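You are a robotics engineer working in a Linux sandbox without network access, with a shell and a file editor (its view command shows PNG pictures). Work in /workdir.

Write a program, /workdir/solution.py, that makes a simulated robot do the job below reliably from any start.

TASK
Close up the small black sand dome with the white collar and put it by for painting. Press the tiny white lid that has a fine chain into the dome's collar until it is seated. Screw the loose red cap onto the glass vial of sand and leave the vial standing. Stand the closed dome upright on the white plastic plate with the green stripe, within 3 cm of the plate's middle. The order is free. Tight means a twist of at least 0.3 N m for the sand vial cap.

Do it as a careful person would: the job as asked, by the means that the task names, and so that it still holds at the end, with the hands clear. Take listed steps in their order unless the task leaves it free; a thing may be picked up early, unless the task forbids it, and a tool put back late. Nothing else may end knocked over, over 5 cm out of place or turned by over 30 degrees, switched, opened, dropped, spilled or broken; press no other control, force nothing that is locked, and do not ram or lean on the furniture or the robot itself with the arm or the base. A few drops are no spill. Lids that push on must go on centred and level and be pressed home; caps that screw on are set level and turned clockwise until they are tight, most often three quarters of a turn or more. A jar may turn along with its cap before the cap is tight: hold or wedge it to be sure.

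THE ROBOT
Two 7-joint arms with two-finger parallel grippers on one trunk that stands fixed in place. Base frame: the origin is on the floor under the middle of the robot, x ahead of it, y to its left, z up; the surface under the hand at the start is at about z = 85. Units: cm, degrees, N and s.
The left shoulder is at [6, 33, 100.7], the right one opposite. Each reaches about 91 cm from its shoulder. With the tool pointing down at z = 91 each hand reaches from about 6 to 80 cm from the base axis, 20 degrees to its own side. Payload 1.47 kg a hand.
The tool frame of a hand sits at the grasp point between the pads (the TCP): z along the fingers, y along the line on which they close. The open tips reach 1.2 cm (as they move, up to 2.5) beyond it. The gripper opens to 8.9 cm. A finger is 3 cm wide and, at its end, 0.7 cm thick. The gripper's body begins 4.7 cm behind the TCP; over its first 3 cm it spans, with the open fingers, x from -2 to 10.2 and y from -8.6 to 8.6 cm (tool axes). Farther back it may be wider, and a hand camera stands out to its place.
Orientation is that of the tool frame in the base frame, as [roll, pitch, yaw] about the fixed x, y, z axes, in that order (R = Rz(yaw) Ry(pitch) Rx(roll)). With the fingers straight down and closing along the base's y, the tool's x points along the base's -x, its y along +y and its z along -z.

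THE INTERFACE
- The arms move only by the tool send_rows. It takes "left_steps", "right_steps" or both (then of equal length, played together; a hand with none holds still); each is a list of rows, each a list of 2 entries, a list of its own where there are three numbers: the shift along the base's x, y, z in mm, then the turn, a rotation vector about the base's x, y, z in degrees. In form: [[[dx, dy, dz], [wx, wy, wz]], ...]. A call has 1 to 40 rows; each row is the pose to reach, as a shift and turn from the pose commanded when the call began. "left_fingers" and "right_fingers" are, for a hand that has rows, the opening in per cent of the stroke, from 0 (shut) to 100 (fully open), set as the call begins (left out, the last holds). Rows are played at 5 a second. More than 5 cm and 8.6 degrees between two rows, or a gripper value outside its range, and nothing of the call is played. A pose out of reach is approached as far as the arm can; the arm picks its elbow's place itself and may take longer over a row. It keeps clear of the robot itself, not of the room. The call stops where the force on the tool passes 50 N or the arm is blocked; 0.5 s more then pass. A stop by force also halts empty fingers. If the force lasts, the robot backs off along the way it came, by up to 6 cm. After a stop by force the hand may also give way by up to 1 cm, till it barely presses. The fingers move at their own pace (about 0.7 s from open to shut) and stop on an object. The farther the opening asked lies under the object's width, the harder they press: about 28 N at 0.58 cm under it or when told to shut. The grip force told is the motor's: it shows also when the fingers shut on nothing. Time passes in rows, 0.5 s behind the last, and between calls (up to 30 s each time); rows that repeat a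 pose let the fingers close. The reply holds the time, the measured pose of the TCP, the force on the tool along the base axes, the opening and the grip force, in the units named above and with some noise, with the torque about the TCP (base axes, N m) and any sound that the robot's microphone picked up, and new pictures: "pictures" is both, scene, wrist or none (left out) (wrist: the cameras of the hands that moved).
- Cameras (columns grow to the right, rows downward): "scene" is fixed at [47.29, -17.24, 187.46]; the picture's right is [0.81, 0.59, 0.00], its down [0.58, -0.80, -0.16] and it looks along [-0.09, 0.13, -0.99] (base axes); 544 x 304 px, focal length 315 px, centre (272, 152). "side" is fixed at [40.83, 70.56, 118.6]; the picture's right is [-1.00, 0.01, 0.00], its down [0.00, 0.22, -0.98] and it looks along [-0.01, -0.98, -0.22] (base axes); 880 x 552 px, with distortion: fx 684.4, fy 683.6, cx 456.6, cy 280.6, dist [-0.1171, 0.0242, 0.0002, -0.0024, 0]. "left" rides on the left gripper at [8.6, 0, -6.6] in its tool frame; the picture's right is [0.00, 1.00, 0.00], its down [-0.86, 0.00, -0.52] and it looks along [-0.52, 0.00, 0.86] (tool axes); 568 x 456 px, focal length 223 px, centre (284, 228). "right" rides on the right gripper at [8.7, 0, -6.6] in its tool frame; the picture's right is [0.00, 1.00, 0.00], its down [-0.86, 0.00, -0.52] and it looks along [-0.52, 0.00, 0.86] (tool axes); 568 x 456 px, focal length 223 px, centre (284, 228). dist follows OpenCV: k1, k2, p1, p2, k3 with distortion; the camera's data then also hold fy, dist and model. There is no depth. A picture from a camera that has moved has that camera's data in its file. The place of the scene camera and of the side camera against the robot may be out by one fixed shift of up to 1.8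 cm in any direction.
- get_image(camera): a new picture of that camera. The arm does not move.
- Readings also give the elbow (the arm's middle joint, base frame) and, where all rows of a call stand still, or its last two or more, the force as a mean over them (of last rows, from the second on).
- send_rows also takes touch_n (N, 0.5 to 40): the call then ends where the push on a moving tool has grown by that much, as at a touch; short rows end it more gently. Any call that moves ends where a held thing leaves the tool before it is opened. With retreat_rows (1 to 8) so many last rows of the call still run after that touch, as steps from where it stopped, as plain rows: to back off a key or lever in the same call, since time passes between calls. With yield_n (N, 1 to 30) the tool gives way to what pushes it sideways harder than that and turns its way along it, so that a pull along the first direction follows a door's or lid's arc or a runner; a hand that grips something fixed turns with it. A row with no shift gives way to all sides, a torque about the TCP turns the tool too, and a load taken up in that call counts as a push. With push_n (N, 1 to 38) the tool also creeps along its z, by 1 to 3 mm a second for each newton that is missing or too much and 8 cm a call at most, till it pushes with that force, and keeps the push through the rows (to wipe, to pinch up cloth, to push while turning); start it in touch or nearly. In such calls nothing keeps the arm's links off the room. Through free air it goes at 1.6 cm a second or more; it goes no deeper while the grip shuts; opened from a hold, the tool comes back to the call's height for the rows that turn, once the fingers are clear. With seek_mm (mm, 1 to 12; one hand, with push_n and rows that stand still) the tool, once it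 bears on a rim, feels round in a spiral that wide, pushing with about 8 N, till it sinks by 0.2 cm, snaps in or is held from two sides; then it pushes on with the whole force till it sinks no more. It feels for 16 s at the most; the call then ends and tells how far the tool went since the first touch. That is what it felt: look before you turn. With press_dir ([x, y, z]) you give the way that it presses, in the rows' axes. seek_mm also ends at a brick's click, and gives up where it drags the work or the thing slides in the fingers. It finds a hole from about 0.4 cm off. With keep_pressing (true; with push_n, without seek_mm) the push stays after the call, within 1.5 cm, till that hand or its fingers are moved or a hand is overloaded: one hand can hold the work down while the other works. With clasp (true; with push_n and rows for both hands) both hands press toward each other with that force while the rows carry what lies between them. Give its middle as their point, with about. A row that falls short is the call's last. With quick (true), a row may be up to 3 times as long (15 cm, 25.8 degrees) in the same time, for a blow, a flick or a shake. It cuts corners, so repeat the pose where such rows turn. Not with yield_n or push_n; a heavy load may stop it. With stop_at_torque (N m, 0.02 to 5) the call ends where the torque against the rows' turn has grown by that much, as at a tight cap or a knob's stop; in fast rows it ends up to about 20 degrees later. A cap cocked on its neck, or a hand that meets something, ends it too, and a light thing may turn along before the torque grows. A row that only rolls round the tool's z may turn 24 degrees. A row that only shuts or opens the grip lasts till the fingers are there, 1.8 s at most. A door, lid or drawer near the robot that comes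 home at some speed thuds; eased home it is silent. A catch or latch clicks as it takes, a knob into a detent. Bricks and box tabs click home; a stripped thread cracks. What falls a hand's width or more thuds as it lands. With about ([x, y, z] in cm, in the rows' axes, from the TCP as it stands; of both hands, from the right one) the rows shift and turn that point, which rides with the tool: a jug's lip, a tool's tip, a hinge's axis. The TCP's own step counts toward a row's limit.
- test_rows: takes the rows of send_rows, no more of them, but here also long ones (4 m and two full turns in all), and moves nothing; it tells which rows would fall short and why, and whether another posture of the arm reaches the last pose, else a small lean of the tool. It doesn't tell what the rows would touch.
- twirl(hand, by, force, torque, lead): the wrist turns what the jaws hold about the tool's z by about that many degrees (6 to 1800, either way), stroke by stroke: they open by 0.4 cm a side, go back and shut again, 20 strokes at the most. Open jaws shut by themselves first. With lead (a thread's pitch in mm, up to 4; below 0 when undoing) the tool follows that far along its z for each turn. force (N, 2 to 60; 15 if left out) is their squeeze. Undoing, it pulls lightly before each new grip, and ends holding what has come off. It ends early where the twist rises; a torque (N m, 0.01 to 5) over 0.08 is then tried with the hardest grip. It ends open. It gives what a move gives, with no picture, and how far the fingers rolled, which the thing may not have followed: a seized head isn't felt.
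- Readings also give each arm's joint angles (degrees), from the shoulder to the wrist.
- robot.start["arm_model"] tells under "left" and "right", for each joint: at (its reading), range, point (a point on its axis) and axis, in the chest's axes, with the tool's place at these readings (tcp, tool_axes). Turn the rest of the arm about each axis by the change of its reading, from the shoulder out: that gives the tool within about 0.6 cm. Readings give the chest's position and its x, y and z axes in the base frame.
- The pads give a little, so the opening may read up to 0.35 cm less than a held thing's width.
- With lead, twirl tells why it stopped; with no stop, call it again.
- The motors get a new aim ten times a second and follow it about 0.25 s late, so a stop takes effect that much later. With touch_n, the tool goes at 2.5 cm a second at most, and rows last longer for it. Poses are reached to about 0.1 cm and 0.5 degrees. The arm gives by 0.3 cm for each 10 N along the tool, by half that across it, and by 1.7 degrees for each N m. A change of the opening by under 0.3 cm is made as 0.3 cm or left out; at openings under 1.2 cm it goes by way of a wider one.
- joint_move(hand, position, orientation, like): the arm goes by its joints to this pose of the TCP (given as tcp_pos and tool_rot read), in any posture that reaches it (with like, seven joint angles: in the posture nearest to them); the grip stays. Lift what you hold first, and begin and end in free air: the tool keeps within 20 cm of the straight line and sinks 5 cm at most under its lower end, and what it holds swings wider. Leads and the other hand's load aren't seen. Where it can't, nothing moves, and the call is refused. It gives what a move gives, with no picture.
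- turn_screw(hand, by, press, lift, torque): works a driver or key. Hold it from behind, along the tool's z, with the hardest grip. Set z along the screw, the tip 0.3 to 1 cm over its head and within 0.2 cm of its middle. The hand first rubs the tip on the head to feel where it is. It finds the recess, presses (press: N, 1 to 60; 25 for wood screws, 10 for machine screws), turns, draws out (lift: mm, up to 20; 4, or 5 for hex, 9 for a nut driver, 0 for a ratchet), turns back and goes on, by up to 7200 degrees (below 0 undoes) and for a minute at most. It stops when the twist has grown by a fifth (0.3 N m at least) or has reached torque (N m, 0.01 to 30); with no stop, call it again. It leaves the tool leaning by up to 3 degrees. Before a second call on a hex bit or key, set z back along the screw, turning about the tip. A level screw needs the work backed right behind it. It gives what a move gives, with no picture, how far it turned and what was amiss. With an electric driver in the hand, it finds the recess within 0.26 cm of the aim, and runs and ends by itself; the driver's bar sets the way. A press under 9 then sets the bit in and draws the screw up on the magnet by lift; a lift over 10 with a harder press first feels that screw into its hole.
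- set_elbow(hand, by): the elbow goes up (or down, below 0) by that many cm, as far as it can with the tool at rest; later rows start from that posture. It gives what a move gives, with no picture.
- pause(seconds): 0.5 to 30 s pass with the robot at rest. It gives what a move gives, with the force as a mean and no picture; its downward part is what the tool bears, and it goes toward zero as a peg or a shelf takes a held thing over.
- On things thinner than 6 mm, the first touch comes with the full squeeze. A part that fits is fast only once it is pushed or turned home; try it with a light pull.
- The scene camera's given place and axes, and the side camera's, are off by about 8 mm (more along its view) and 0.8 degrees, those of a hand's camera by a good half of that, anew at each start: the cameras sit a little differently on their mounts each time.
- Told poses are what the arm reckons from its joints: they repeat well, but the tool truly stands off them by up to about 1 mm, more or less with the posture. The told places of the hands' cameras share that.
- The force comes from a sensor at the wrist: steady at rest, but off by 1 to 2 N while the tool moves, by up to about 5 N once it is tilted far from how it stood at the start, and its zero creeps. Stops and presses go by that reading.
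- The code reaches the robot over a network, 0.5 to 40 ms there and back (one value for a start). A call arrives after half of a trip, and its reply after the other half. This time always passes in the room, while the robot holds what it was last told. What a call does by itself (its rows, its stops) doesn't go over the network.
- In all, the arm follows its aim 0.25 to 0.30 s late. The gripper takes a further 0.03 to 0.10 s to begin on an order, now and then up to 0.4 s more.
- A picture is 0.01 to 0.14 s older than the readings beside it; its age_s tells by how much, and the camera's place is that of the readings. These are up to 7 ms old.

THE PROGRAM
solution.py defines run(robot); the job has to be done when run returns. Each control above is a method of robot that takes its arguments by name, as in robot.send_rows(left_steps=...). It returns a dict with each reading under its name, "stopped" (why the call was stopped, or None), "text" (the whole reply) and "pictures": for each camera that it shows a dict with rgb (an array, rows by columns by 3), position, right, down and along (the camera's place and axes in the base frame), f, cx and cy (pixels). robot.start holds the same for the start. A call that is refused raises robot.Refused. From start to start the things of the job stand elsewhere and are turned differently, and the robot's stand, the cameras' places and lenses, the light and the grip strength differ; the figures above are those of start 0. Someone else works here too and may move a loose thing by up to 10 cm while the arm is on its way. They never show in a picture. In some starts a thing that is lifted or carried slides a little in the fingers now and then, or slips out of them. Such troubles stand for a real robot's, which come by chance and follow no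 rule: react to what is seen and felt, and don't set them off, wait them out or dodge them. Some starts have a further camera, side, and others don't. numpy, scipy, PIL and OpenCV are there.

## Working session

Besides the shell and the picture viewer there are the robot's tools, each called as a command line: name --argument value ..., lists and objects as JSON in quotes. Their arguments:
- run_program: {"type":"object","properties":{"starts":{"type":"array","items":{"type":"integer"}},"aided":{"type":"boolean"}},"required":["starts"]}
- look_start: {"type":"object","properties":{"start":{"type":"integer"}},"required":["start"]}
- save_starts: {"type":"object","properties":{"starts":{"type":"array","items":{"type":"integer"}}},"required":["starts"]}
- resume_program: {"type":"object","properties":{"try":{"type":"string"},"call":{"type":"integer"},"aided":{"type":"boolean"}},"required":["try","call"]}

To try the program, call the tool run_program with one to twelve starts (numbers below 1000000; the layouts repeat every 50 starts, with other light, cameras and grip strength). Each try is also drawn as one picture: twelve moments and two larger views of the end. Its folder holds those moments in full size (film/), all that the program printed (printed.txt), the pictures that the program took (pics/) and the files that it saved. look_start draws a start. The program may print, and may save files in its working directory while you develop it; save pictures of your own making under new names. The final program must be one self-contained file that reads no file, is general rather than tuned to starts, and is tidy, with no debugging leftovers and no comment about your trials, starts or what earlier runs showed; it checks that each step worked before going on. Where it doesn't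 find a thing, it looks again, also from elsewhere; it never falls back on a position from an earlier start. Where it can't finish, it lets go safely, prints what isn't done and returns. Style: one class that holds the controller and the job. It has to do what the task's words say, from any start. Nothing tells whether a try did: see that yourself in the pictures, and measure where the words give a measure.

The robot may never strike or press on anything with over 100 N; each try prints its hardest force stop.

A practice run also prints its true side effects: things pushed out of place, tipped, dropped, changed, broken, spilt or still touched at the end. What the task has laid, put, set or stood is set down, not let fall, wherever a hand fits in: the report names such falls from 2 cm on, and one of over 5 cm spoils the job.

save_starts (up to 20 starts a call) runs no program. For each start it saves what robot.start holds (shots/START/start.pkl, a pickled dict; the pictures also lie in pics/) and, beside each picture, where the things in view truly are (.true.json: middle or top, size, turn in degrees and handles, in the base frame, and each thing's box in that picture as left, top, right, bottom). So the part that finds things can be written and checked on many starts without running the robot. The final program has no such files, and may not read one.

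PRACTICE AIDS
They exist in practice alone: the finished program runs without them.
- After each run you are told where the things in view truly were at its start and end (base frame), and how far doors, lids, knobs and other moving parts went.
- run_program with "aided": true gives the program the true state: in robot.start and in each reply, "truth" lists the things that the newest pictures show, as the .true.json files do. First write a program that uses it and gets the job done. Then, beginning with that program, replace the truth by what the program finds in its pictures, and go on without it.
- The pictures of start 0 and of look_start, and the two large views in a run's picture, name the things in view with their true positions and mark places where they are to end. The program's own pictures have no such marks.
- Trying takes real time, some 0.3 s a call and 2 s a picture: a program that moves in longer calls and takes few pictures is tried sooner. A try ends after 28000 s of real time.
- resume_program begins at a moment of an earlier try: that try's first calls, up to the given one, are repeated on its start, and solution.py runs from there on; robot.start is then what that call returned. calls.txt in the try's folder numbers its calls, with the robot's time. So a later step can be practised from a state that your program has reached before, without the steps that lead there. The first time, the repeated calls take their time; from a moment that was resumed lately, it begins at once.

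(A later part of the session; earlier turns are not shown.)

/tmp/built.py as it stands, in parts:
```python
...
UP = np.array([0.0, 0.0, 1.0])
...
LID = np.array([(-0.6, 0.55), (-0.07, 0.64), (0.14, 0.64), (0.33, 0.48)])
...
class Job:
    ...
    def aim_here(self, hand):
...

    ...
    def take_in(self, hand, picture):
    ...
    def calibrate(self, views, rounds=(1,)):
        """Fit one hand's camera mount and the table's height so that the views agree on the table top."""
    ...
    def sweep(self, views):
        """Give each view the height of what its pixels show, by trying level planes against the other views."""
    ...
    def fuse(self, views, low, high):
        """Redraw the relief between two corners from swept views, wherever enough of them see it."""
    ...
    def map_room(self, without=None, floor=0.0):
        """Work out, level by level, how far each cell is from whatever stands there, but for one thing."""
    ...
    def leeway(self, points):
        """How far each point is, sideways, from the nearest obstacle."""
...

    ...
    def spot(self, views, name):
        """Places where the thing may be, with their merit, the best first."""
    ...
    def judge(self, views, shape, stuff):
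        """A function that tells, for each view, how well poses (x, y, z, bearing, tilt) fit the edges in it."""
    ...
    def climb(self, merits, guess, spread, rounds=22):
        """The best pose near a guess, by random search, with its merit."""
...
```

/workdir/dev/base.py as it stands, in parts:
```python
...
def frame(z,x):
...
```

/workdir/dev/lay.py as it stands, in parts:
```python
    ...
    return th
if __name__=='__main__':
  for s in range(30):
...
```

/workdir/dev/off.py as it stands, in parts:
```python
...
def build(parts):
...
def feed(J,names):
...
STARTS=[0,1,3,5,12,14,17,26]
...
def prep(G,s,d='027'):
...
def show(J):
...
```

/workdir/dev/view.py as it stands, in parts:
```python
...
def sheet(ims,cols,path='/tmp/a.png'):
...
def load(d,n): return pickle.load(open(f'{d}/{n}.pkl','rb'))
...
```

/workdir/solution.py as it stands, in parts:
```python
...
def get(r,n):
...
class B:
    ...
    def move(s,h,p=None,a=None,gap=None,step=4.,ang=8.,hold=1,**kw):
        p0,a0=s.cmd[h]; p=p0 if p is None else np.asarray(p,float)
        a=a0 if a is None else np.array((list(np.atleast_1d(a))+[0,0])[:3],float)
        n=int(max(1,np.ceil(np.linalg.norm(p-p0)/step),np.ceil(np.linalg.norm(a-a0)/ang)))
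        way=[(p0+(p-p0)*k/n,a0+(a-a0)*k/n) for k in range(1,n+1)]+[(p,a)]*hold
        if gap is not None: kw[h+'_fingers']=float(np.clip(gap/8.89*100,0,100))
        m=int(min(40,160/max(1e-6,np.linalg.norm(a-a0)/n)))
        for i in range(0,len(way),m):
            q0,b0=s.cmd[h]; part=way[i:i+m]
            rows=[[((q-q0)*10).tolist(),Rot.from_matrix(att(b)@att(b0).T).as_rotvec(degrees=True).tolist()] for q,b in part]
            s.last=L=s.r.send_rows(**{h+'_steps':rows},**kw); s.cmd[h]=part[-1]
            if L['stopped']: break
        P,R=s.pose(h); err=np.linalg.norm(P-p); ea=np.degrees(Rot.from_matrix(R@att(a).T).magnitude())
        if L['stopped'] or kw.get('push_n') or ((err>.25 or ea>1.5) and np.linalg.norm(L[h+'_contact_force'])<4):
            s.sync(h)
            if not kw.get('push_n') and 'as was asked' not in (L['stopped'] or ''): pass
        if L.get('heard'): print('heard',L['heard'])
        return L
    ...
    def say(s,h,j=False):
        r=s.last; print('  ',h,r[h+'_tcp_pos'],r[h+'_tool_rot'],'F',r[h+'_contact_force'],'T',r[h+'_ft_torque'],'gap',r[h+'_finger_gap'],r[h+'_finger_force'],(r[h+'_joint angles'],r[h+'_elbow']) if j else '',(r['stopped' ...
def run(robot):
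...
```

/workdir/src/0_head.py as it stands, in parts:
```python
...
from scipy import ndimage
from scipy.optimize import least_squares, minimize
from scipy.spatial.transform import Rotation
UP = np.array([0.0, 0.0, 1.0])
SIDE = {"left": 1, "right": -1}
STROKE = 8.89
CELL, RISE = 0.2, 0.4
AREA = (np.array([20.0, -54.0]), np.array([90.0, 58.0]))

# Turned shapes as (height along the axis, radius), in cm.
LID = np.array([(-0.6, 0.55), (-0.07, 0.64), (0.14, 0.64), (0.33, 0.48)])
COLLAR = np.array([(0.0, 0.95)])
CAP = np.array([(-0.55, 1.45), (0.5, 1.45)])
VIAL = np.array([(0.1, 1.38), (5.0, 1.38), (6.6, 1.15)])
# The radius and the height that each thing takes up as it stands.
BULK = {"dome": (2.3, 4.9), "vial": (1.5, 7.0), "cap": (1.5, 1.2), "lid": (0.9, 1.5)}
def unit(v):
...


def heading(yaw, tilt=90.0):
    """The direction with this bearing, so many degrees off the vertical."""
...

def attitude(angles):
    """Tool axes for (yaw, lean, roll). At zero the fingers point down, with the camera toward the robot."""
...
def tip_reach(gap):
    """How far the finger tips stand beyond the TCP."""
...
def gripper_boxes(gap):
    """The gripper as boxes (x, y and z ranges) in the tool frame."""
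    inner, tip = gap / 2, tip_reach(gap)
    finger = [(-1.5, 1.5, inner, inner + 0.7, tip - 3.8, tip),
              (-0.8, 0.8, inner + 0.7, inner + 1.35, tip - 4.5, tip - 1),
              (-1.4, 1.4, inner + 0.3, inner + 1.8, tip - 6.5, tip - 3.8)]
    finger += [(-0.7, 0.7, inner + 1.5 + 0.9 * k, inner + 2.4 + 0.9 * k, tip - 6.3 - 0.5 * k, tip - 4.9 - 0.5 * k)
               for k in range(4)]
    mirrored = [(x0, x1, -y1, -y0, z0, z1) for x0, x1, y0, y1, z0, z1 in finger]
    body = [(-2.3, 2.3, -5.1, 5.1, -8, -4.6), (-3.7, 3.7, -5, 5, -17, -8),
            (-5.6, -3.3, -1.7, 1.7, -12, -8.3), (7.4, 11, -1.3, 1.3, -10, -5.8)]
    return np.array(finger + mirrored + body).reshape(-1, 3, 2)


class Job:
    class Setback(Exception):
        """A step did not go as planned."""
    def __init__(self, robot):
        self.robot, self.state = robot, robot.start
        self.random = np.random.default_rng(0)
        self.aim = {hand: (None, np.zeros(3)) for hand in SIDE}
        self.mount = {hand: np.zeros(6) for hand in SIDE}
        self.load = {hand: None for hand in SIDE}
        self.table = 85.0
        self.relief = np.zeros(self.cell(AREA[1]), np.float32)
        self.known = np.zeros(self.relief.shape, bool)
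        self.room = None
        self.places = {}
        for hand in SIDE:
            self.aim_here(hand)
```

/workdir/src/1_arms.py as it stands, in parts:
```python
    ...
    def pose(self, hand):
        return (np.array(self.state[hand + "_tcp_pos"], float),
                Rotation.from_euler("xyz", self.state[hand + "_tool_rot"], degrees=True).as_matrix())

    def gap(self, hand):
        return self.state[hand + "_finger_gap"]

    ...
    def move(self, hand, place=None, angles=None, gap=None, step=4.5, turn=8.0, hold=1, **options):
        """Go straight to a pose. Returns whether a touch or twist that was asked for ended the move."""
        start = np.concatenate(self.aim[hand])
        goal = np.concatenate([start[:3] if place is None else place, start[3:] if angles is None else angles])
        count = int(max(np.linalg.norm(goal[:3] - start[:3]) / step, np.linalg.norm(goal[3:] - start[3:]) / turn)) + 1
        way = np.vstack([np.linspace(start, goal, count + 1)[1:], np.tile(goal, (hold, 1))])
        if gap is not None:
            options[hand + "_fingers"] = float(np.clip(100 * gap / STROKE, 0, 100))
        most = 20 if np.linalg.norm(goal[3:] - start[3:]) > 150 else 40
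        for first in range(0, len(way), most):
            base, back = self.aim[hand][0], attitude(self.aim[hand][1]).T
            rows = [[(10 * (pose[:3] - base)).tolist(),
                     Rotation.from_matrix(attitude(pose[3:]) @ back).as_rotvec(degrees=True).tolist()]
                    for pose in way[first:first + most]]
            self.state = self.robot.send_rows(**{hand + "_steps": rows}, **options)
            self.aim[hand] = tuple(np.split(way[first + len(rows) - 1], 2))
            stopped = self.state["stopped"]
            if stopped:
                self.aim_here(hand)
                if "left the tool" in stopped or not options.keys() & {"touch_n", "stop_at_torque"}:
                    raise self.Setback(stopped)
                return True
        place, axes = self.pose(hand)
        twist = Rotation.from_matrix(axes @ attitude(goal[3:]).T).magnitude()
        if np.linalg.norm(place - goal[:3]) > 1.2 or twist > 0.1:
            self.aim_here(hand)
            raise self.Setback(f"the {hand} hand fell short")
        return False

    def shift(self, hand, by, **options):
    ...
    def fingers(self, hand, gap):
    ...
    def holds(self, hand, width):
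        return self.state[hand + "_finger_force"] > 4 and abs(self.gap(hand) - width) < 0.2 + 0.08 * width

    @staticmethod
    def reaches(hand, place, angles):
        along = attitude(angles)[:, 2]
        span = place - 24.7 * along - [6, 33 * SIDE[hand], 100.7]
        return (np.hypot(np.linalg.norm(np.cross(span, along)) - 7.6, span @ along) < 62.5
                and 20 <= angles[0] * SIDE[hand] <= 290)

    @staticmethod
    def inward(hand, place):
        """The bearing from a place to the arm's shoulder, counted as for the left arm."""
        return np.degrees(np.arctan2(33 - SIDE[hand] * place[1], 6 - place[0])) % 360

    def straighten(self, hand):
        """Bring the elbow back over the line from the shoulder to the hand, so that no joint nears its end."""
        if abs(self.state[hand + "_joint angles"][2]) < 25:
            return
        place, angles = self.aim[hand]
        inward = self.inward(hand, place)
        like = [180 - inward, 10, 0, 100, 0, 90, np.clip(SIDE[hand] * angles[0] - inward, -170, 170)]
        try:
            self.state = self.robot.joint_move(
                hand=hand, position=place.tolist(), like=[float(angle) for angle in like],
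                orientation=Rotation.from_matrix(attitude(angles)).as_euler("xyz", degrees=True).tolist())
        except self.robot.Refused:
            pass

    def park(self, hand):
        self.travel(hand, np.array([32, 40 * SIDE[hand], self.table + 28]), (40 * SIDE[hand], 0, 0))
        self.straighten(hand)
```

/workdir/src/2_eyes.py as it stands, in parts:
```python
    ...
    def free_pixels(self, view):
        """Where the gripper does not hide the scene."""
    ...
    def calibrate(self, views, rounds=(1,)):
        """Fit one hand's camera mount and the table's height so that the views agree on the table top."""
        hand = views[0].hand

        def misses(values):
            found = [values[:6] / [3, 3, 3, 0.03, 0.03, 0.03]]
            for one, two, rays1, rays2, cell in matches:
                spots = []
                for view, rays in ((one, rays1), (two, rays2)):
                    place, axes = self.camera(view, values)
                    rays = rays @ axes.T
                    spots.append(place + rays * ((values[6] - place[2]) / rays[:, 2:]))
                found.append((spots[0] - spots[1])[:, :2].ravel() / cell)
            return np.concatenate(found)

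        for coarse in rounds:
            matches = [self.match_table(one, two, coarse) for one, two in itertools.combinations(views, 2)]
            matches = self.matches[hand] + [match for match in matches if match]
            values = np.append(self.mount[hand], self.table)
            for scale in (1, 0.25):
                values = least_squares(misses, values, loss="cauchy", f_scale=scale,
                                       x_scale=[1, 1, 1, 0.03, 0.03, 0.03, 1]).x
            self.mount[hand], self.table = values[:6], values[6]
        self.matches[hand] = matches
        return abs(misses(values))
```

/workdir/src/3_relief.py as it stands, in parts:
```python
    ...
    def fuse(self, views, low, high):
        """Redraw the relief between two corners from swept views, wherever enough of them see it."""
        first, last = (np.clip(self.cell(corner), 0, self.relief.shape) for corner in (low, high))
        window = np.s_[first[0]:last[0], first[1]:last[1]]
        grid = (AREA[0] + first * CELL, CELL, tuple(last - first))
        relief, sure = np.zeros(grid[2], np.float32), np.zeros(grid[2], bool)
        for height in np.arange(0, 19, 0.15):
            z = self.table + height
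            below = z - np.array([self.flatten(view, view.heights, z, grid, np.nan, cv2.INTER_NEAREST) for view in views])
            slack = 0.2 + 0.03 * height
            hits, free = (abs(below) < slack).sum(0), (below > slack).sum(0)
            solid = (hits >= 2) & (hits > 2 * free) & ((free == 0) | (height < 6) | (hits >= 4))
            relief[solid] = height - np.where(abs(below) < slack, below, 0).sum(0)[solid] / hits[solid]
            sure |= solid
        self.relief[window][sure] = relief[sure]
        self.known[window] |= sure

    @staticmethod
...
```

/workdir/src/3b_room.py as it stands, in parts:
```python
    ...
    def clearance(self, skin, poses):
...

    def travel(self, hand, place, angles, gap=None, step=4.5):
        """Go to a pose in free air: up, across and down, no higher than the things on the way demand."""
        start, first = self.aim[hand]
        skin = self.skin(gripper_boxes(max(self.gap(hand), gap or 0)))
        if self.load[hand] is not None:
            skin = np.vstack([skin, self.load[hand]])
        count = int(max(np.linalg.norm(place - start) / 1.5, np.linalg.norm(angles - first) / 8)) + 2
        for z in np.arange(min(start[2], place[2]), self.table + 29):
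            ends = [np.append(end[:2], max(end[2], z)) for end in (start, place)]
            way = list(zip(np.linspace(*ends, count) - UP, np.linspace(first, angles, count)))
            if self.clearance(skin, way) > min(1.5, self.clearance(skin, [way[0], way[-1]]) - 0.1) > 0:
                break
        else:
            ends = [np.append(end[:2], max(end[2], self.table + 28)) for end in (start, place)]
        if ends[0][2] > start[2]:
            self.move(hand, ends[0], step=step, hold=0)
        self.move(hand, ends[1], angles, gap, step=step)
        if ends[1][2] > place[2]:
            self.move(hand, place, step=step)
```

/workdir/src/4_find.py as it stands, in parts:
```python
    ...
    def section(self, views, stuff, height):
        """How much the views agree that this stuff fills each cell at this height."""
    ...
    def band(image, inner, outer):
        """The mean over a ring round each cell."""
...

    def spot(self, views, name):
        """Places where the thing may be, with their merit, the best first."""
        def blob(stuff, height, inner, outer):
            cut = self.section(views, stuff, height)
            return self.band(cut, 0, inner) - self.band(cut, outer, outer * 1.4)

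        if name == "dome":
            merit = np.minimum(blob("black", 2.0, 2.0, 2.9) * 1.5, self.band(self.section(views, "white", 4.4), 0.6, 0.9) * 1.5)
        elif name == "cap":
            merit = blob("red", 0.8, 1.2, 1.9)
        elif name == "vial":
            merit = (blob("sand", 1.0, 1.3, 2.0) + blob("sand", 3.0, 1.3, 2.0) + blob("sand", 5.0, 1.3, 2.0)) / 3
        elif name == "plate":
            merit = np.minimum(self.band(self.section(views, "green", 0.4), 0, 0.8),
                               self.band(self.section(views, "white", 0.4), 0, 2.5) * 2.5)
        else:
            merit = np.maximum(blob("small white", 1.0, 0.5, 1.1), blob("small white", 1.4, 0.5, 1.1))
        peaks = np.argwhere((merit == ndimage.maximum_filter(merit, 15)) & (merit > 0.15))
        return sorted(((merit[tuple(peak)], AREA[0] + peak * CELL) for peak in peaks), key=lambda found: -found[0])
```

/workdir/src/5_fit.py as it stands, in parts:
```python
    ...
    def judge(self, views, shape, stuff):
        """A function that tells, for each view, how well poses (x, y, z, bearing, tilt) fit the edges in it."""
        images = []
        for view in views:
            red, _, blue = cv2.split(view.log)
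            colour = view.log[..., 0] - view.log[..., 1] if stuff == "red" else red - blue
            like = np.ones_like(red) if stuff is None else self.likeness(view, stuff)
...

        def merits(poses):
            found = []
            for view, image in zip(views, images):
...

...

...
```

```bash
cd /workdir; for i in 5 6 7 8 21; do echo "## e$i"; cat dev/e$i.py | cut -c1-220; done
```

```text
## e5
def run(robot):
    b=B(robot)
    b.move('right',[35,-40,115])
    H=np.array([39.6,-3.4,89.4])
    p,R=b.pose('left')
    p=p+[H[0]-50.3,H[1]-8.05,0]
    b.move('left',p,R,step=1.5); 
    b.last=robot.pause(seconds=5)
    b.move('left',p-[0,0,3.6],R,step=1,hold=5); r=b.shot('left'); tr(r,'chain')
    t=get(r,'lid chain toggle'); c=np.array(t['centre']); u=unit(np.cross(t['axis'],[0,0,1])); print(u)
    p=b.pose('left')[0]+np.r_[(H+u*.5-c)[:2],0]
    for dz in (0,.5,.9,1.3,1.7,2.1,2.5):
        b.move('left',p-[0,0,dz],R,step=.1,hold=5); tr(b.shot('left'),'chain')
## e6
def run(robot):
    b=B(robot)
    H=np.array([39.6,-3.4,89.4])
    r=b.shot('left'); t=get(r,'lid chain toggle'); p,R=b.pose('left')
    off=p-np.array(t['centre']); u=unit([.68,-.73,0]); Z=np.array([0,0,1.])
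    def to(r,z,**k):
        b.move('left',H+u*r+Z*z+off,R,**k); tr(b.shot('left'),'toggle')
    to(1.8,.6,step=.5,hold=3)
    to(1.8,-.3,step=.2)
    to(1.8,-.9,step=.2)
    to(1.4,1.3,step=.6,hold=0)
    to(-.5,1.2,step=.6,hold=0)
    to(-.4,.4,step=.2,hold=0)
    to(0,-.3,step=.2,hold=0)
    to(0,-1.2,step=.2)
    to(0,-1.9,step=.2)
## e7
def run(robot):
    b=B(robot); b.verbose=1
    H=np.array([39.6,-3.4,89.4])
    p,R=b.pose('left'); p=p+[.17,.1,0]
    b.move('left',p-[0,0,.5],R,step=.2); tr(b.shot('left'),'dome lid')
    b.last=brief(robot.send_rows(left_steps=[STILL]*10,push_n=12,seek_mm=3,press_dir=[0,0,-1]),'left'); tr(b.shot('left'),'dome lid','sand dome')
    b.move('left',None,None,fingers=pc(2.2),hold=4); tr(b.shot('left'),'dome lid','sand dome')
    p,R=b.pose('left')
    b.move('left',p+[0,0,3],R,step=1); tr(b.shot('left'),'dome lid','sand dome')
    b.move('left',H+[0,0,2.42+1.6],down(90),fingers=0,hold=3); 
    b.move('left',H+[0,0,2.42-.3],down(90),step=.08,touch_n=2); tr(b.shot('left'),'dome lid','sand dome')
    p,R=b.pose('left')
    for k in range(1,9):
        b.last=brief(robot.send_rows(left_steps=[[[0,0,-2],[0,0,0]]]*3),'left')
    b.move('left',p+[0,0,4],R,step=1); tr(b.shot('left'),'dome lid','sand dome')
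## e8
def run(robot):
    b=B(robot)
    H=np.array([39.8,-3.1,89.4]); C=np.array([39.4,-3.4,0]); R=down(90); Z=np.array([0,0,1.])
    b.move('left',C+Z*94,R,fingers=pc(2.4),hold=4)
    b.move('left',C+Z*92.06,R,step=.5,hold=2)
    b.move('left',None,None,fingers=pc(1.25),hold=5); r=b.shot('left'); tr(r,'dome lid','sand dome'); brief(b.last,'left')
    b.move('left',C+Z*92.3,R,step=.5); r=b.shot('left'); tr(r,'dome lid','sand dome')
    P=np.r_[H[:2],92.3]
    for dx,dy in [(0,0),(.06,0),(.12,0),(.18,0),(-.06,0),(-.12,0),(-.18,0),(0,.06),(0,.12),(0,.18),(0,-.06),(0,-.12),(0,-.18)]:
        q=P+[dx,dy,0]
        b.move('left',q,R,step=.3,hold=2); a=b.pose('left')[0]
        b.move('left',q-Z*.65,R,step=.65/12,hold=0,touch_n=1.5); print(dx,dy,a,b.pose('left')[0],b.last['left_contact_force'])
        b.move('left',q,R,step=.3)
    r=b.shot('left'); tr(r,'dome lid','sand dome')
## e21
def run(robot):
    b=B(robot); T={}
    pickle.dump(robot.start,open('start.pkl','wb'))
    def shot(h,n):
        r=b.shot(h,n)
        for t in r['truth']:
            if 'centre' in t: T[t['name']]=np.array(t['centre'])
    park={'left':([30,42,115],30),'right':([30,-42,115],-30)}
    def ring(h,c,z,yaws,rad,n):
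        for k,y in enumerate(yaws):
            b.move(h,np.r_[c[:2],z]+head(y)*(rad-8.6),y,step=4.8,ang=8.4); shot(h,f'{n}{k}')
    b.move('right',*park['right'],step=4.8)
    for h,s in (('left',1),('right',-1)):
        for k,(x,y,yaw,lean) in enumerate([(46,24,10,0),(62,26,70,-25),(60,10,30,10),(52,16,150,-10),(44,2,100,-25)]):
            b.move(h,[x,y*s,109],(yaw*s,lean),step=4.8,ang=8.4); shot(h,f'{h[0]}s{k}')
        if s>0:
            b.move(h,[60,20,106],40,step=4.8)
            ring(h,T['chained dome lid'],97,(40,105,170,235),5,'lid')
            b.move(h,b.cmd[h][0]+Z*6)
            ring(h,T['sand dome'],95,(200,120,40),5,'dome')
            ring(h,T['sand dome'],95,(90,),8.6,'domep')
            b.move(h,b.cmd[h][0]+Z*8); b.move(h,*park[h],step=4.8)
        else:
            ring(h,T['sand vial cap'],96,(-100,-190),6,'cap')
            ring(h,T['sand vial'],96,(-230,-150,-70),6,'vial')
            r=robot.test_rows(right_steps=[[[0,0,50],[0,0,0]],[[500,300,50],[0,0,0]]]); print({k:v for k,v in r.items() if k!='pictures'})
            r=robot.test_rows(right_steps=[[[0,0,50],[0,0,0]]]); print(r['text'])
    pickle.dump(T,open('T.pkl','wb'))
```

```bash
cd /workdir; cat > /tmp/t.py <<'E'
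from off import *
G=build(['0_head','1_arms','2_eyes','3_relief','3b_room','4_find','5_fit'])
J=prep(G,0)
V=feed(J,['ls1','lid0','lid2','rs0'])
sheet([v.rgb.astype(np.uint8) for v in V],2)
print(J.T)
E
cd dev; python3 /tmp/t.py 2>&1 | cut -c1-3000 || true; PYTHONPATH=/workdir/dev python3 /tmp/t.py | cut -c1-2500
```

```text
Traceback (most recent call last):
  File "/tmp/t.py", line 1, in <module>
    from off import *
ModuleNotFoundError: No module named 'off'Traceback (most recent call last):
  File "/tmp/t.py", line 1, in <module>
    from off import *
  File "/workdir/dev/off.py", line 3, in <module>
    from view import sheet,load
  File "/workdir/dev/view.py", line 1, in <module>
    import sys,pickle,numpy as np,cv2
ModuleNotFoundError: No module named 'cv2'
```

```bash
cd /workdir/dev; cp /tmp/t.py t.py; python t.py | cut -c1-2500
```

```text
{'sand dome': array([36.9,  5. , 87.2]), 'sand vial': array([ 33.6, -18.5,  88.3]), 'styrene plate': array([ 45.9, -35.5,  85.2]), 'needle file': array([56.7, 33.5, 85.1]), 'red marking pen': array([63.7, 22.6, 85.3]), 'silicone lid mould': array([63. , 35. , 86.6]), 'glue cap': array([72.2, 18.7, 92. ]), 'ruled memo pad': array([64.7, 13.5, 85.2]), 'small parts bag': array([67.4, 21.4, 85.2]), 'lid chain toggle': array([66.9, 15.4, 85.6]), 'chained dome lid': array([68.6, 16.3, 86. ]), 'lid blank': array([58. , 44. , 85.5]), 'steam dome': array([69.4, 10.6, 89.4]), 'glue bottle': array([72.2, 18.7, 89.1]), 'part-a bottle cap': array([71.5, 45. , 95.8]), 'mould rubber block': array([77.4, 26.2, 91.1]), 'talc pot cap': array([78.8, 21.6, 93.6]), 'talc pot': array([78.8, 21.6, 91.8]), 'parts box lid': array([77.6, 25.8, 89.5]), 'weathering wash bottle cap': array([79.3, 11.1, 93. ]), 'cement brush cap': array([75.6, 13.7, 88.3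]), 'primer can cap': array([84.3,  6.2, 97.6]), 'cement bottle': array([75.6, 13.7, 86.9]), 'brass wire offcut': array([56. , -3.5, 85.2]), 'pin vice': array([ 56.7, -15.3,  85.4]), 'sand vial cap': array([ 51. , -23. ,  85.5]), 'engine black jar lid': array([ 70. , -18. ,  88.8]), 'putty tube': array([80.1, 14.9, 89.3]), 'weathering wash bottle': array([79.3, 11.1, 89.1]), 'sanding block': array([ 61. , -45. ,  86.5]), 'fine paint brush': array([ 59.9, -27.3,  85.3]), 'soft dusting brush': array([ 64.5, -29. ,  85.5]), 'engine black paint jar': array([ 70., -18.,  87.]), 'brush pot': array([ 77. , -30. ,  88.7]), 'smokebox door': array([ 95. , -29.1,  96.8]), 'locomotive bell': array([ 95. , -37.9, 102.1]), 'leading wheels': array([ 95. , -28. ,  88.9]), 'service block': array([ 95. , -31.3,  86.9]), 'bench rag': array([ 64.3, -62.3,  85.1])}
```

View /tmp/a.png

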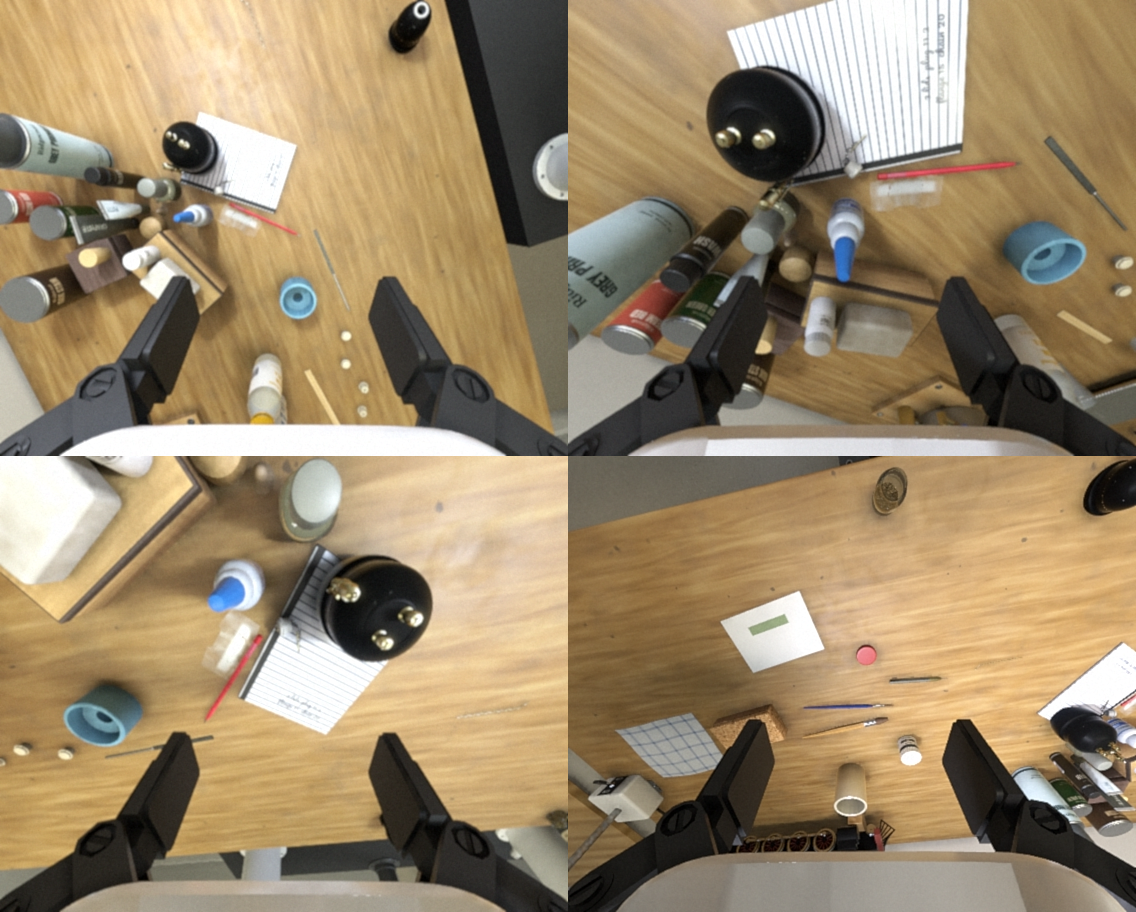

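```bash
cd /workdir/dev; cat > t.py <<'E'
from off import *
import geo
G=build(['0_head','1_arms','2_eyes','3_relief','3b_room','4_find','5_fit']); globals().update({k:G[k] for k in('attitude','heading','tip_reach','gripper_boxes','UP','LID')})
ims=[]
for s in STARTS:
    J=prep(G,s); H=pickle.load(open(J.dir+'/H.pkl','rb'))
    names=[f'ls{k}' for k in range(5)]+[f'lid{k}' for k in range(4)]
    V=feed(J,names)
    for n,v in zip(names,V): v.heights=H[n]
    J.fuse(V[:5],[20,-10],[90,58]); 
    near=V[5:]; c=J.spot(near,'lid')[0][1]
    J.fuse(near,c-12,c+12)
    pose,m=J.climb(J.judge(near,LID,'white'),np.r_[c,86.1,88,76],np.array([.2,.2,.2,10,5]))
    J.places['lid']=pose; J.map_room('lid',pose[2]-.7-J.table)
    skin=J.skin(gripper_boxes(2.0)); out=[]
    for lean in(-62,-52):
      row=[]
      for yaw in range(86,120,4):
        R=attitude((yaw,lean,0)); P=pose[:3]-R@[-.95,0,tip_reach(2)-.42]
        lw=np.min([J.leeway(skin@R.T+P+UP*h) for h in(0,1,2.5,5)],0)
        row.append((np.clip(.4-lw,0,None)**2).sum())
      out.append(np.round(row,1))
    print(s,pose.round(1),*out)
    R=attitude((104,-62,0)); P=pose[:3]-R@[-.95,0,tip_reach(2)-.42]; pts=skin@R.T+P; lw=J.leeway(pts)
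    im=show(J); n0,n1=im.shape[:2]; im=cv2.resize(im,None,fx=4,fy=4,interpolation=cv2.INTER_NEAREST)
    def px(p): q=(p[:2]-G['AREA'][0])/.2; return int((n1-1-q[1])*4+2),int((n0-1-q[0])*4+2)
    for p in pts[lw<0.1]: cv2.circle(im,px(p),1,(255,255,255),-1)
    u,w=px(pose[:3]); ims.append(im[w-130:w+130,u-180:u+100])
sheet(ims,4)
E
python t.py
```

```text
0 [68.5 16.5 86.2 84.2 84.9] [137.8  63.1  21.2   6.3   5.6   1.6   3.    1.6   2.7] [99.  56.4 29.7 13.1  5.6  1.6  2.3  1.5  2.7]
1 [73.4 26.4 86.4 91.1 72.4] [98.4 68.9 54.8 44.2 32.7 14.4  2.5  2.7  3.7] [48.  28.9 23.7 31.6 32.8 25.4 17.   6.3  0.9]
3 [73.5 26.6 86.1 90.3 75.7] [102.3  52.6  30.2  22.5  15.3   9.   13.7  17.4  21. ] [57.4 33.9 18.9 16.  11.5  6.5  7.6  3.1  5.3]
5 [73.5 16.4 86.1 87.8 74.3] [149.6  89.1  44.8  25.9  30.6  40.7  49.7  14.5   3.9] [122.4  80.1  41.2  20.4  20.5  27.7  34.3   8.3   0.3]
12 [68.6 26.5 86.1 89.  74.7] [120.5  68.2  26.2  11.6   7.3   4.3  16.7  21.8  18.1] [89.  49.8 27.  18.9  9.   4.3 10.4  7.6  9. ]
14 [63.5 16.4 86.1 92.6 76. ] [106.9  53.9  18.1   6.4   3.2   4.3   2.5   2.6   2.8] [67.2 33.4 13.   6.1  2.3  4.2  2.3  2.2  2.2]
17 [73.5 16.4 86.1 88.1 72.4] [118.7  59.1  20.4   5.    7.2   7.5  15.9  10.6   0.6] [80.9 52.1 24.7  7.1  4.9  4.8 11.5  7.1  0.7]
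26 [63.5 21.3 86.1 89.7 77.5] [62.8 30.5 14.1  7.3  7.   4.8  1.5  0.6  1.7] [45.  20.5  8.3  4.2  4.   2.4  0.7  0.   0. ]
```

View /tmp/a.png

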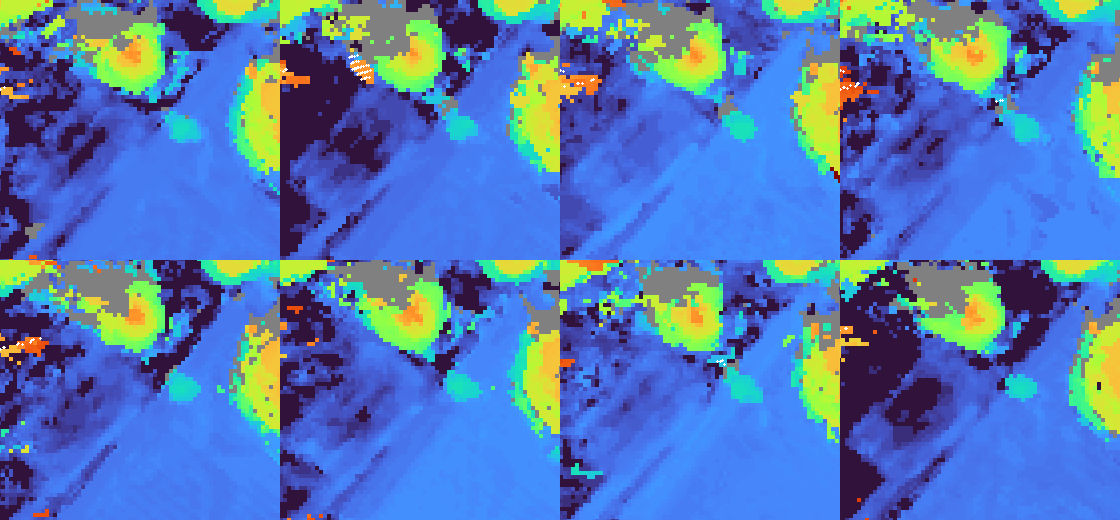

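```bash
cd /workdir; python - <<'E'
import re
def sub(f,a,b):
    s=open(f).read(); assert a in s,(f,a); open(f,'w').write(s.replace(a,b))
h='src/0_head.py'
sub(h,'least_squares, minimize','least_squares')
sub(h,'SIDE = {"left": 1, "right": -1}\n','SIDE = {"left": 1, "right": -1}\nOTHER = {"left": "right", "right": "left"}\n')
sub(h,'''
# Turned shapes''','''# Where the left hand looks over the bench from, as x, y, yaw and lean; the right hand mirrors it.
SURVEY = [(46, 24, 10, 0), (62, 26, 70, -25), (60, 10, 30, 10), (52, 16, 150, -10), (44, 2, 100, -25)]

# Turned shapes''')
sub(h,'''(-5.6, -3.3, -1.7, 1.7, -12, -8.3), (7.4, 11, -1.3, 1.3, -10, -5.8)]''','''(-5.6, -3.3, -1.7, 1.7, -12, -8.3), (7.4, 11, -1.3, 1.3, -10, -5.8), (-4.8, 4.8, -4.8, 4.8, -29, -17)]''')
sub(h,'''        self.load = {hand: None for hand in SIDE}
''','''        self.matches = {hand: [] for hand in SIDE}
        self.overview = {hand: [] for hand in SIDE}
        self.load = {hand: None for hand in SIDE}
''')
sub(h,'''        self.room = None
        self.places = {}
        for hand in SIDE:
            self.aim_here(hand)
''','''        self.places, self.misses = {}, []
        self.map_room()
        for hand in SIDE:
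            self.aim_here(hand)
''')
sub(h,'''        self.known = np.zeros(self.relief.shape, bool)
''','')
sub('src/3_relief.py','''        self.known[window] |= sure
''','')
e='src/2_eyes.py'
sub(e,'''            found = [values[:6] / [3, 3, 3, 0.03, 0.03, 0.03]]
''','''            found = [values[:6] / [3, 3, 3, 0.03, 0.03, 0.03], [(values[6] - self.table) * settled]]
''')
sub(e,'''        hand = views[0].hand

        def misses''','''        hand, settled = views[0].hand, 10 * any(self.matches.values())

        def misses''')
sub(e,'''            self.mount[hand], self.table = values[:6], values[6]
        self.matches[hand] = matches
        return abs(misses(values))
''','''            self.mount[hand], self.table = values[:6], self.table if settled else values[6]
        self.matches[hand] = matches
        for view in views:
            view.free = self.free_pixels(view)
''')
E
cat src/2_eyes.py | sed -n 75,112p
```

```text
        good = (np.linalg.norm(back - spots, axis=1) < 0.3) & (error[:, 0] < 32)
        rays = []
        for view, found in ((one, spots), (two, ahead)):
            place, axes = self.camera(view)
            points = np.column_stack([corner + found[good, ::-1] * cell, np.full(good.sum(), self.table)])
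            rays.append((points - place) @ axes)
        return one, two, *rays, cell

    def calibrate(self, views, rounds=(1,)):
        """Fit one hand's camera mount and the table's height so that the views agree on the table top."""
        hand, settled = views[0].hand, 10 * any(self.matches.values())

        def misses(values):
            found = [values[:6] / [3, 3, 3, 0.03, 0.03, 0.03], [(values[6] - self.table) * settled]]
            for one, two, rays1, rays2, cell in matches:
                spots = []
                for view, rays in ((one, rays1), (two, rays2)):
                    place, axes = self.camera(view, values)
                    rays = rays @ axes.T
                    spots.append(place + rays * ((values[6] - place[2]) / rays[:, 2:]))
                found.append((spots[0] - spots[1])[:, :2].ravel() / cell)
            return np.concatenate(found)

        for coarse in rounds:
            matches = [self.match_table(one, two, coarse) for one, two in itertools.combinations(views, 2)]
            matches = self.matches[hand] + [match for match in matches if match]
            values = np.append(self.mount[hand], self.table)
            for scale in (1, 0.25):
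                values = least_squares(misses, values, loss="cauchy", f_scale=scale,
                                       x_scale=[1, 1, 1, 0.03, 0.03, 0.03, 1]).x
            self.mount[hand], self.table = values[:6], self.table if settled else values[6]
        self.matches[hand] = matches
        for view in views:
            view.free = self.free_pixels(view)
```

```bash
cd /workdir; python - <<'E'
def sub(f,a,b):
    s=open(f).read(); assert a in s,(f,a); open(f,'w').write(s.replace(a,b))
f='src/4_find.py'
sub(f,'''            merit = np.minimum(self.band(self.section(views, "green", 0.4), 0, 0.8),
                               self.band(self.section(views, "white", 0.4), 0, 2.5) * 2.5)
''','''            stripe = self.section(views, "green", 0.4)
            merit = np.minimum(self.oblong(np.maximum(self.section(views, "white", 0.4), stripe)), 20 * self.band(stripe, 0, 4))
''')
sub(f,'''    def spot(self, views, name):''','''    @staticmethod
    def oblong(image):
        """How much the image stands out, round each cell, in the shape of the plate."""
        spots = (np.stack(np.indices((85, 85)), axis=-1) - 42) * CELL
        found = []
        for angle in range(0, 180, 6):
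            beyond = (abs(spots @ heading([angle, angle + 90])[:, :2].T) - PLATE / 2).max(2)
            inside, outside = np.float32(beyond < 0), np.float32((beyond > 0) & (beyond < 1))
            found.append(cv2.filter2D(image, -1, inside / inside.sum() - outside / outside.sum()))
        return np.max(found, axis=0)

    def spot(self, views, name):''')
sub('src/0_head.py','''# The radius and''','''PLATE = np.array([12.0, 8.4])
# The radius and''')
sub('src/3b_room.py','''    def travel(self''','''    def choose(self, hand, gap, options, way=UP):
        """Of grasps (place, angles, cost) that are come at from this way, the best in reach, with its whole cost."""
        skin, rated = self.skin(gripper_boxes(gap)), []
        for place, angles, cost in options:
            if self.reaches(hand, place, angles):
                axes = attitude(angles)
                back = -unit(axes[:, 2] * [1, 1, 0]) if way is None else way
                leeway = np.min([self.leeway(skin @ axes.T + place + back * far) for far in (0, 1, 2.5, 5)], axis=0)
                cost += (np.clip(0.6 - leeway, 0, 1.2) ** 2).sum()
                cost += 12 * sum(np.linalg.norm(place - at) < 2 and abs(angles - how).max() < 4 for at, how in self.misses)
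                rated.append((place, angles, cost))
        return min(rated, key=lambda option: option[2], default=(None, None, np.inf))

    def travel(self''')
E
cat > src/6_locate.py <<'E'
    # ---- locating ----

    def survey(self, hand):
        """Look over one half of the bench from above."""
        self.park(OTHER[hand])
        views = []
        for x, y, yaw, lean in SURVEY:
            place = np.array([x, y * SIDE[hand], self.table + 24])
            self.travel(hand, place, np.array([yaw * SIDE[hand], lean, 0.0]), STROKE)
            views.append(self.look(hand))
        if not self.matches[hand]:
            self.calibrate(views, rounds=(4, 2, 1))
        self.sweep(views)
        self.overview[hand] = views
        self.fuse(self.overview["left"] + self.overview["right"], *AREA)
        self.map_room()

    def scan(self, hand, spot, height, yaws, gap=STROKE):
        """Pictures from above a spot, from several sides."""
        skin, views = self.skin(gripper_boxes(gap)), []
        yaws = SIDE[hand] * np.array(yaws, float)
        for yaw in yaws[::1 if abs(yaws[0] - self.aim[hand][1][0]) < abs(yaws[-1] - self.aim[hand][1][0]) else -1]:
            place, angles = np.append(spot[:2], self.table + height) + 3 * heading(yaw), np.array([yaw, 0, 0])
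            while not self.reaches(hand, place, angles):
                place = place + heading(SIDE[hand] * self.inward(hand, place))
            while place[2] < self.table + 24 and self.clearance(skin, [(place - UP, angles)]) < 1:
                place = place + UP
            self.travel(hand, place, angles, gap)
            views.append(self.look(hand))
        return views

    def fit(self, views, name, spot):
        """The pose (x, y, z, bearing, tilt) of a thing that the views show near a spot, with its merit."""
        shape, stuff, lies = LIES[name]
        merits = self.judge(views, shape, stuff)
        found = []
        for height, tilt in lies:
            for bearing in range(0, 360, 90) if tilt else [0]:
                guess = np.array([*spot[:2], self.table + height, bearing, tilt])
                spread = np.array([0.25, 0.25, 0.25 if name == "lid" else 0.1, 30 * (tilt > 0), 0])
                found.append(self.climb(merits, guess, spread))
        return max(found, key=lambda fitted: fitted[1])

    def inspect(self, hand, name, spot):
        """Look for a thing closely round a spot. Returns its pose, or None."""
        for _ in range(3):
            views = self.scan(hand, spot, 12, (40, 105, 170, 235) if name == "lid" else (50, 130, 210))
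            self.calibrate(views)
            if name == "lid":
                self.sweep(views)
                self.fuse(views, spot[:2] - 12, spot[:2] + 12)
            near = [place for merit, place in self.spot(views, name)
                    if merit > NEAR_MERIT[name] and np.linalg.norm(place - spot[:2]) < 13]
            if not near:
                return None
            centred, spot = np.linalg.norm(near[0] - spot[:2]) < 3, near[0]
            if centred:
                return np.append(spot, self.table + 0.4) if name == "plate" else self.fit(views, name, spot)[0]
        return None

    def candidates(self, name):
        """Spots to look for a thing at: where it was last, then what the surveys suggest, old and new."""
        if name in self.places:
            yield self.places[name]
        for fresh in (False, True):
            for hand in SIDE if fresh else ():
                self.survey(hand)
            for _, spot in self.spot(self.overview["left"] + self.overview["right"], name)[:3]:
                yield spot

    def locate(self, hand, name):
        for spot in self.candidates(name):
            self.park(OTHER[hand])
            pose = self.inspect(hand, name, spot)
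            if pose is not None:
                self.places[name] = pose
                self.map_room()
                return pose
        raise self.Setback(f"the {name} is not to be found")

    def take_stock(self):
        for hand in SIDE:
            self.survey(hand)
        for name in ("dome", "vial", "cap", "plate"):
            for _, spot in self.spot(self.overview["left"] + self.overview["right"], name)[:1]:
                self.places[name] = spot
        self.map_room()

E
python - <<'E'
def sub(f,a,b):
    s=open(f).read(); assert a in s,(f,a); open(f,'w').write(s.replace(a,b))
sub('/workdir/src/0_head.py','''# The radius and''','''# Each thing's shape, its stuff and the ways it may rest, as the height of the shape's origin and the tilt.
LIES = {"dome": (COLLAR, "white", [(4.35, 0)]), "vial": (VIAL, None, [(0, 0)]),
        "cap": (CAP, "red", [(0.55, 0), (1.45, 90)]), "lid": (LID, "white", [(0.85, 76), (0.8, 0)])}
NEAR_MERIT = {"dome": 0.5, "vial": 0.4, "cap": 0.4, "lid": 0.4, "plate": 0.4}
# The radius and''')
sub('/workdir/src/1_arms.py','''        self.travel(hand, np.array([32, 40 * SIDE[hand], self.table + 28]), (40 * SIDE[hand], 0, 0))
        self.straighten(hand)
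''','''        place = np.array([32, 40 * SIDE[hand], self.table + 28])
        if np.linalg.norm(self.aim[hand][0] - place) > 1:
            self.travel(hand, place, np.array([90.0 * SIDE[hand], 0, 0]))
            self.straighten(hand)
''')
sub('/workdir/src/1_arms.py','''        self.straighten(hand)
''','''        self.straighten(hand)

''')
E
cat > dev/wrap.py <<'E'


# ======== dev wrapper ========
import pickle, time, traceback, functools, os
np.set_printoptions(precision=2, suppress=True, linewidth=220)
LOG = open('log.txt', 'w')
def log(*a):
    print(*a, file=LOG); LOG.flush()
def brief(v):
    if isinstance(v, SimpleNamespace): return f'<v{getattr(v,"n","")}>'
    if isinstance(v, np.ndarray): return str(v.round(2)).replace('\n','') if v.size < 13 else f'<{v.shape}>'
    if isinstance(v, (list, tuple)): return '(' + ','.join(brief(x) for x in v[:5]) + (')' if len(v) < 6 else '..)')
    if isinstance(v, (float, np.floating)): return f'{v:.2f}'
    return getattr(v, '__name__', str(v))[:60]
class Spy:
    KEEP = ('sand dome', 'sand vial', 'sand vial cap', 'chained dome lid', 'lid chain toggle', 'styrene plate')
    def __init__(s, robot):
        s.r = robot; s.start = robot.start; s.Refused = robot.Refused; s.calls = 0; s.T = {}; s.note(robot.start)
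    def note(s, r):
        s.now = {t['name']: t for t in r.get('truth') or [] if t['name'] in s.KEEP and 'centre' in t}; s.T.update(s.now)
    def __getattr__(s, n):
        def call(**k):
            r = getattr(s.r, n)(**k); s.calls += 1
            if r.get('truth'): s.note(r)
            if r.get('heard'): log('      HEARD', r['heard'])
            if r.get('stopped') and 'as was asked' not in r['stopped']: log('      STOP', s.calls, r['stopped'][:150])
            return r
        return call
def truth(J, *names):
    return ' '.join(f"[{n.split()[-1]} {t['centre']}" + ''.join(f' {k}={t[k]}' for k in ('tilt', 'axis') if k in t) + ']' for n, t in J.robot.now.items() if not names or n.split()[-1] in names)
DEPTH = [0]
def traced(name):
    f = getattr(Job, name)
    @functools.wraps(f)
    def g(self, *a, **k):
        t = time.process_time(); quiet = name in QUIET
        if not quiet: log('  ' * DEPTH[0] + f'>{name}{brief(a)} #{self.robot.calls} t={self.state["clock"]:.0f}')
        DEPTH[0] += 1
        try: r = f(self, *a, **k)
        except Exception as e:
            log('  ' * DEPTH[0] + f'!{name} {e!r} #{self.robot.calls}'); raise
        finally: DEPTH[0] -= 1
        if quiet or r is not None: log('  ' * DEPTH[0] + f'<{name}{brief(a) if quiet else ""} = {brief(r)} ({time.process_time() - t:.1f}s)')
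        return r
    setattr(Job, name, g)
QUIET = 'spot fit choose calibrate'.split()
SKIP = 'Setback pose gap aim_here move shift fingers holds reaches inward straighten park look take_in free_pixels camera project plane flatten grain match_table sweep fuse cell map_room skin leeway clearance travel likeness section band oblong sample outline judge climb candidates scan'.split()
for _n, _f in list(vars(Job).items()):
    if not _n.startswith('_') and _n not in SKIP and type(_f).__name__ == 'function': traced(_n)
_look = Job.look
def look(self, hand):
    p = self.robot.get_image(camera=hand)['pictures'][hand]; v = self.take_in(hand, p); v.n = self.robot.calls
    pickle.dump((p, self.robot.now, {k: x for k, x in self.state.items() if k not in ('pictures', 'truth')}, hand, dict(self.mount), self.table), open(f'v{v.n}.pkl', 'wb'))
    log('  ' * DEPTH[0] + f'look {hand[0]} v{v.n}', brief(np.concatenate(self.aim[hand]).round(1)), truth(self, *SHOW))
    return v
Job.look = look
_move = Job.move
def move(self, hand, *a, **k):
    try: r = _move(self, hand, *a, **k); return r
    finally:
        S = self.state
        if VERBOSE or k.keys() & {'touch_n', 'stop_at_torque'} or np.linalg.norm(S[hand + '_contact_force']) > 6:
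            log('  ' * DEPTH[0] + f'mv {hand[0]} #{self.robot.calls}', S[hand + '_tcp_pos'], brief(self.aim[hand][1].round()), 'F', S[hand + '_contact_force'], 'Tz', S[hand + '_ft_torque'][2], 'g', S[hand + '_finger_gap'], S[hand + '_finger_force'], 'stop' if S['stopped'] else '', np.round(S[hand + '_joint angles']).astype(int) if VERBOSE else '')
Job.move = move
VERBOSE = False; SHOW = ()
def run(robot):
    J = Job(Spy(robot))
    try: main(J)
    except Exception: log(traceback.format_exc()); print(traceback.format_exc()[-400:])
    state = {k: v for k, v in vars(J).items() if k in ('mount', 'table', 'relief', 'places', 'aim', 'load')}
    pickle.dump(state, open('state.pkl', 'wb'))
def main(J): J.run()
E
cat > dev/mk.sh <<'E'
#!/bin/bash
# mk.sh [experiment file]  -> solution.py with dev wrapper ; mk.sh final -> clean
cd /workdir
if [ "$1" = final ]; then cat src/*.py > solution.py; else cat src/*.py dev/wrap.py $1 > solution.py; fi
python -m py_compile solution.py && python -m pyflakes solution.py 2>/dev/null | head; wc -l solution.py
E
chmod +x dev/mk.sh
cat > src/7_lid.py <<'E'
    # ---- the lid ----

    def lid_grasps(self, lid, spot):
        """Grasps across the lid's flange, with the fingers about along its axis and the flange at this spot of the tool."""
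        for yaw in range(20, 290, 3):
            ahead, aside, up = heading(lid[3] - yaw, lid[4])
            slope, skew = np.degrees([np.arctan2(ahead, up), np.arcsin(aside)])
            angles = np.array([yaw, np.clip(-slope, -62, 40), 0])
            if abs(skew) < 19 and abs(slope + angles[1]) < 22:
                yield lid[:3] - attitude(angles) @ spot, angles, 0.04 * skew ** 2

    def pick_lid(self, lid):
        """Take the lid as it lies. Returns its flange and its axis in the tool frame."""
        self.map_room("lid", floor=lid[2] - 0.7 - self.table)
        place, angles, cost = self.choose("left", 2.0, self.lid_grasps(lid, [-0.95, 0, tip_reach(2.0) - 0.42]))
        self.misses.append((place, angles))
        self.travel("left", place + 4 * UP, angles, 2.0)
        self.look("left")
        if self.move("left", place + 0.4 * UP, step=0.4, touch_n=3):
            raise self.Setback("something is in the way of the lid")
        self.look("left")
        if self.move("left", place - 0.3 * UP, step=0.1, touch_n=2):
            self.shift("left", 0.03 * UP)
        place, axes = self.pose("left")
        self.look("left")
        self.fingers("left", 1.25)
        self.look("left")
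        if not self.holds("left", 1.4):
            raise self.Setback("the fingers missed the lid")
        self.shift("left", 4.5 * UP, step=0.5)
        return (lid[:3] - place) @ axes * [1, 0, 1], heading(lid[3], lid[4]) @ axes

    @staticmethod
    def upright(axis, yaw):
        """The angles of the tool that stand this axis of its frame upright."""
        return np.array([yaw, -np.degrees(np.arcsin(axis[0])), np.degrees(np.arctan2(axis[1], -axis[2]))])

E
cat > /tmp/x.py <<'E'
VERBOSE=True
def main(J):
    J.take_stock()
    dome=J.locate('left','dome')
    lid=J.locate('left','lid')
    flange,axis=J.pick_lid(lid)
    J.look('left')
    J.load['left']=np.array([flange-axis*k for k in (0,1,2,3.3)])
    J.map_room('lid')
    a=J.upright(axis,J.aim['left'][1][0])
    for off,z in ((6,2.5),(3,2.5),(1.8,1.2),(0,1.2)):
        P=dome[:3]+UP*(3.2+z)-heading(a[0])*-off-attitude(a)@flange
        J.travel('left',P,a,step=2); J.move('left',hold=10); J.look('left')
E
dev/mk.sh /tmp/x.py
```

```text
739 solution.py
```

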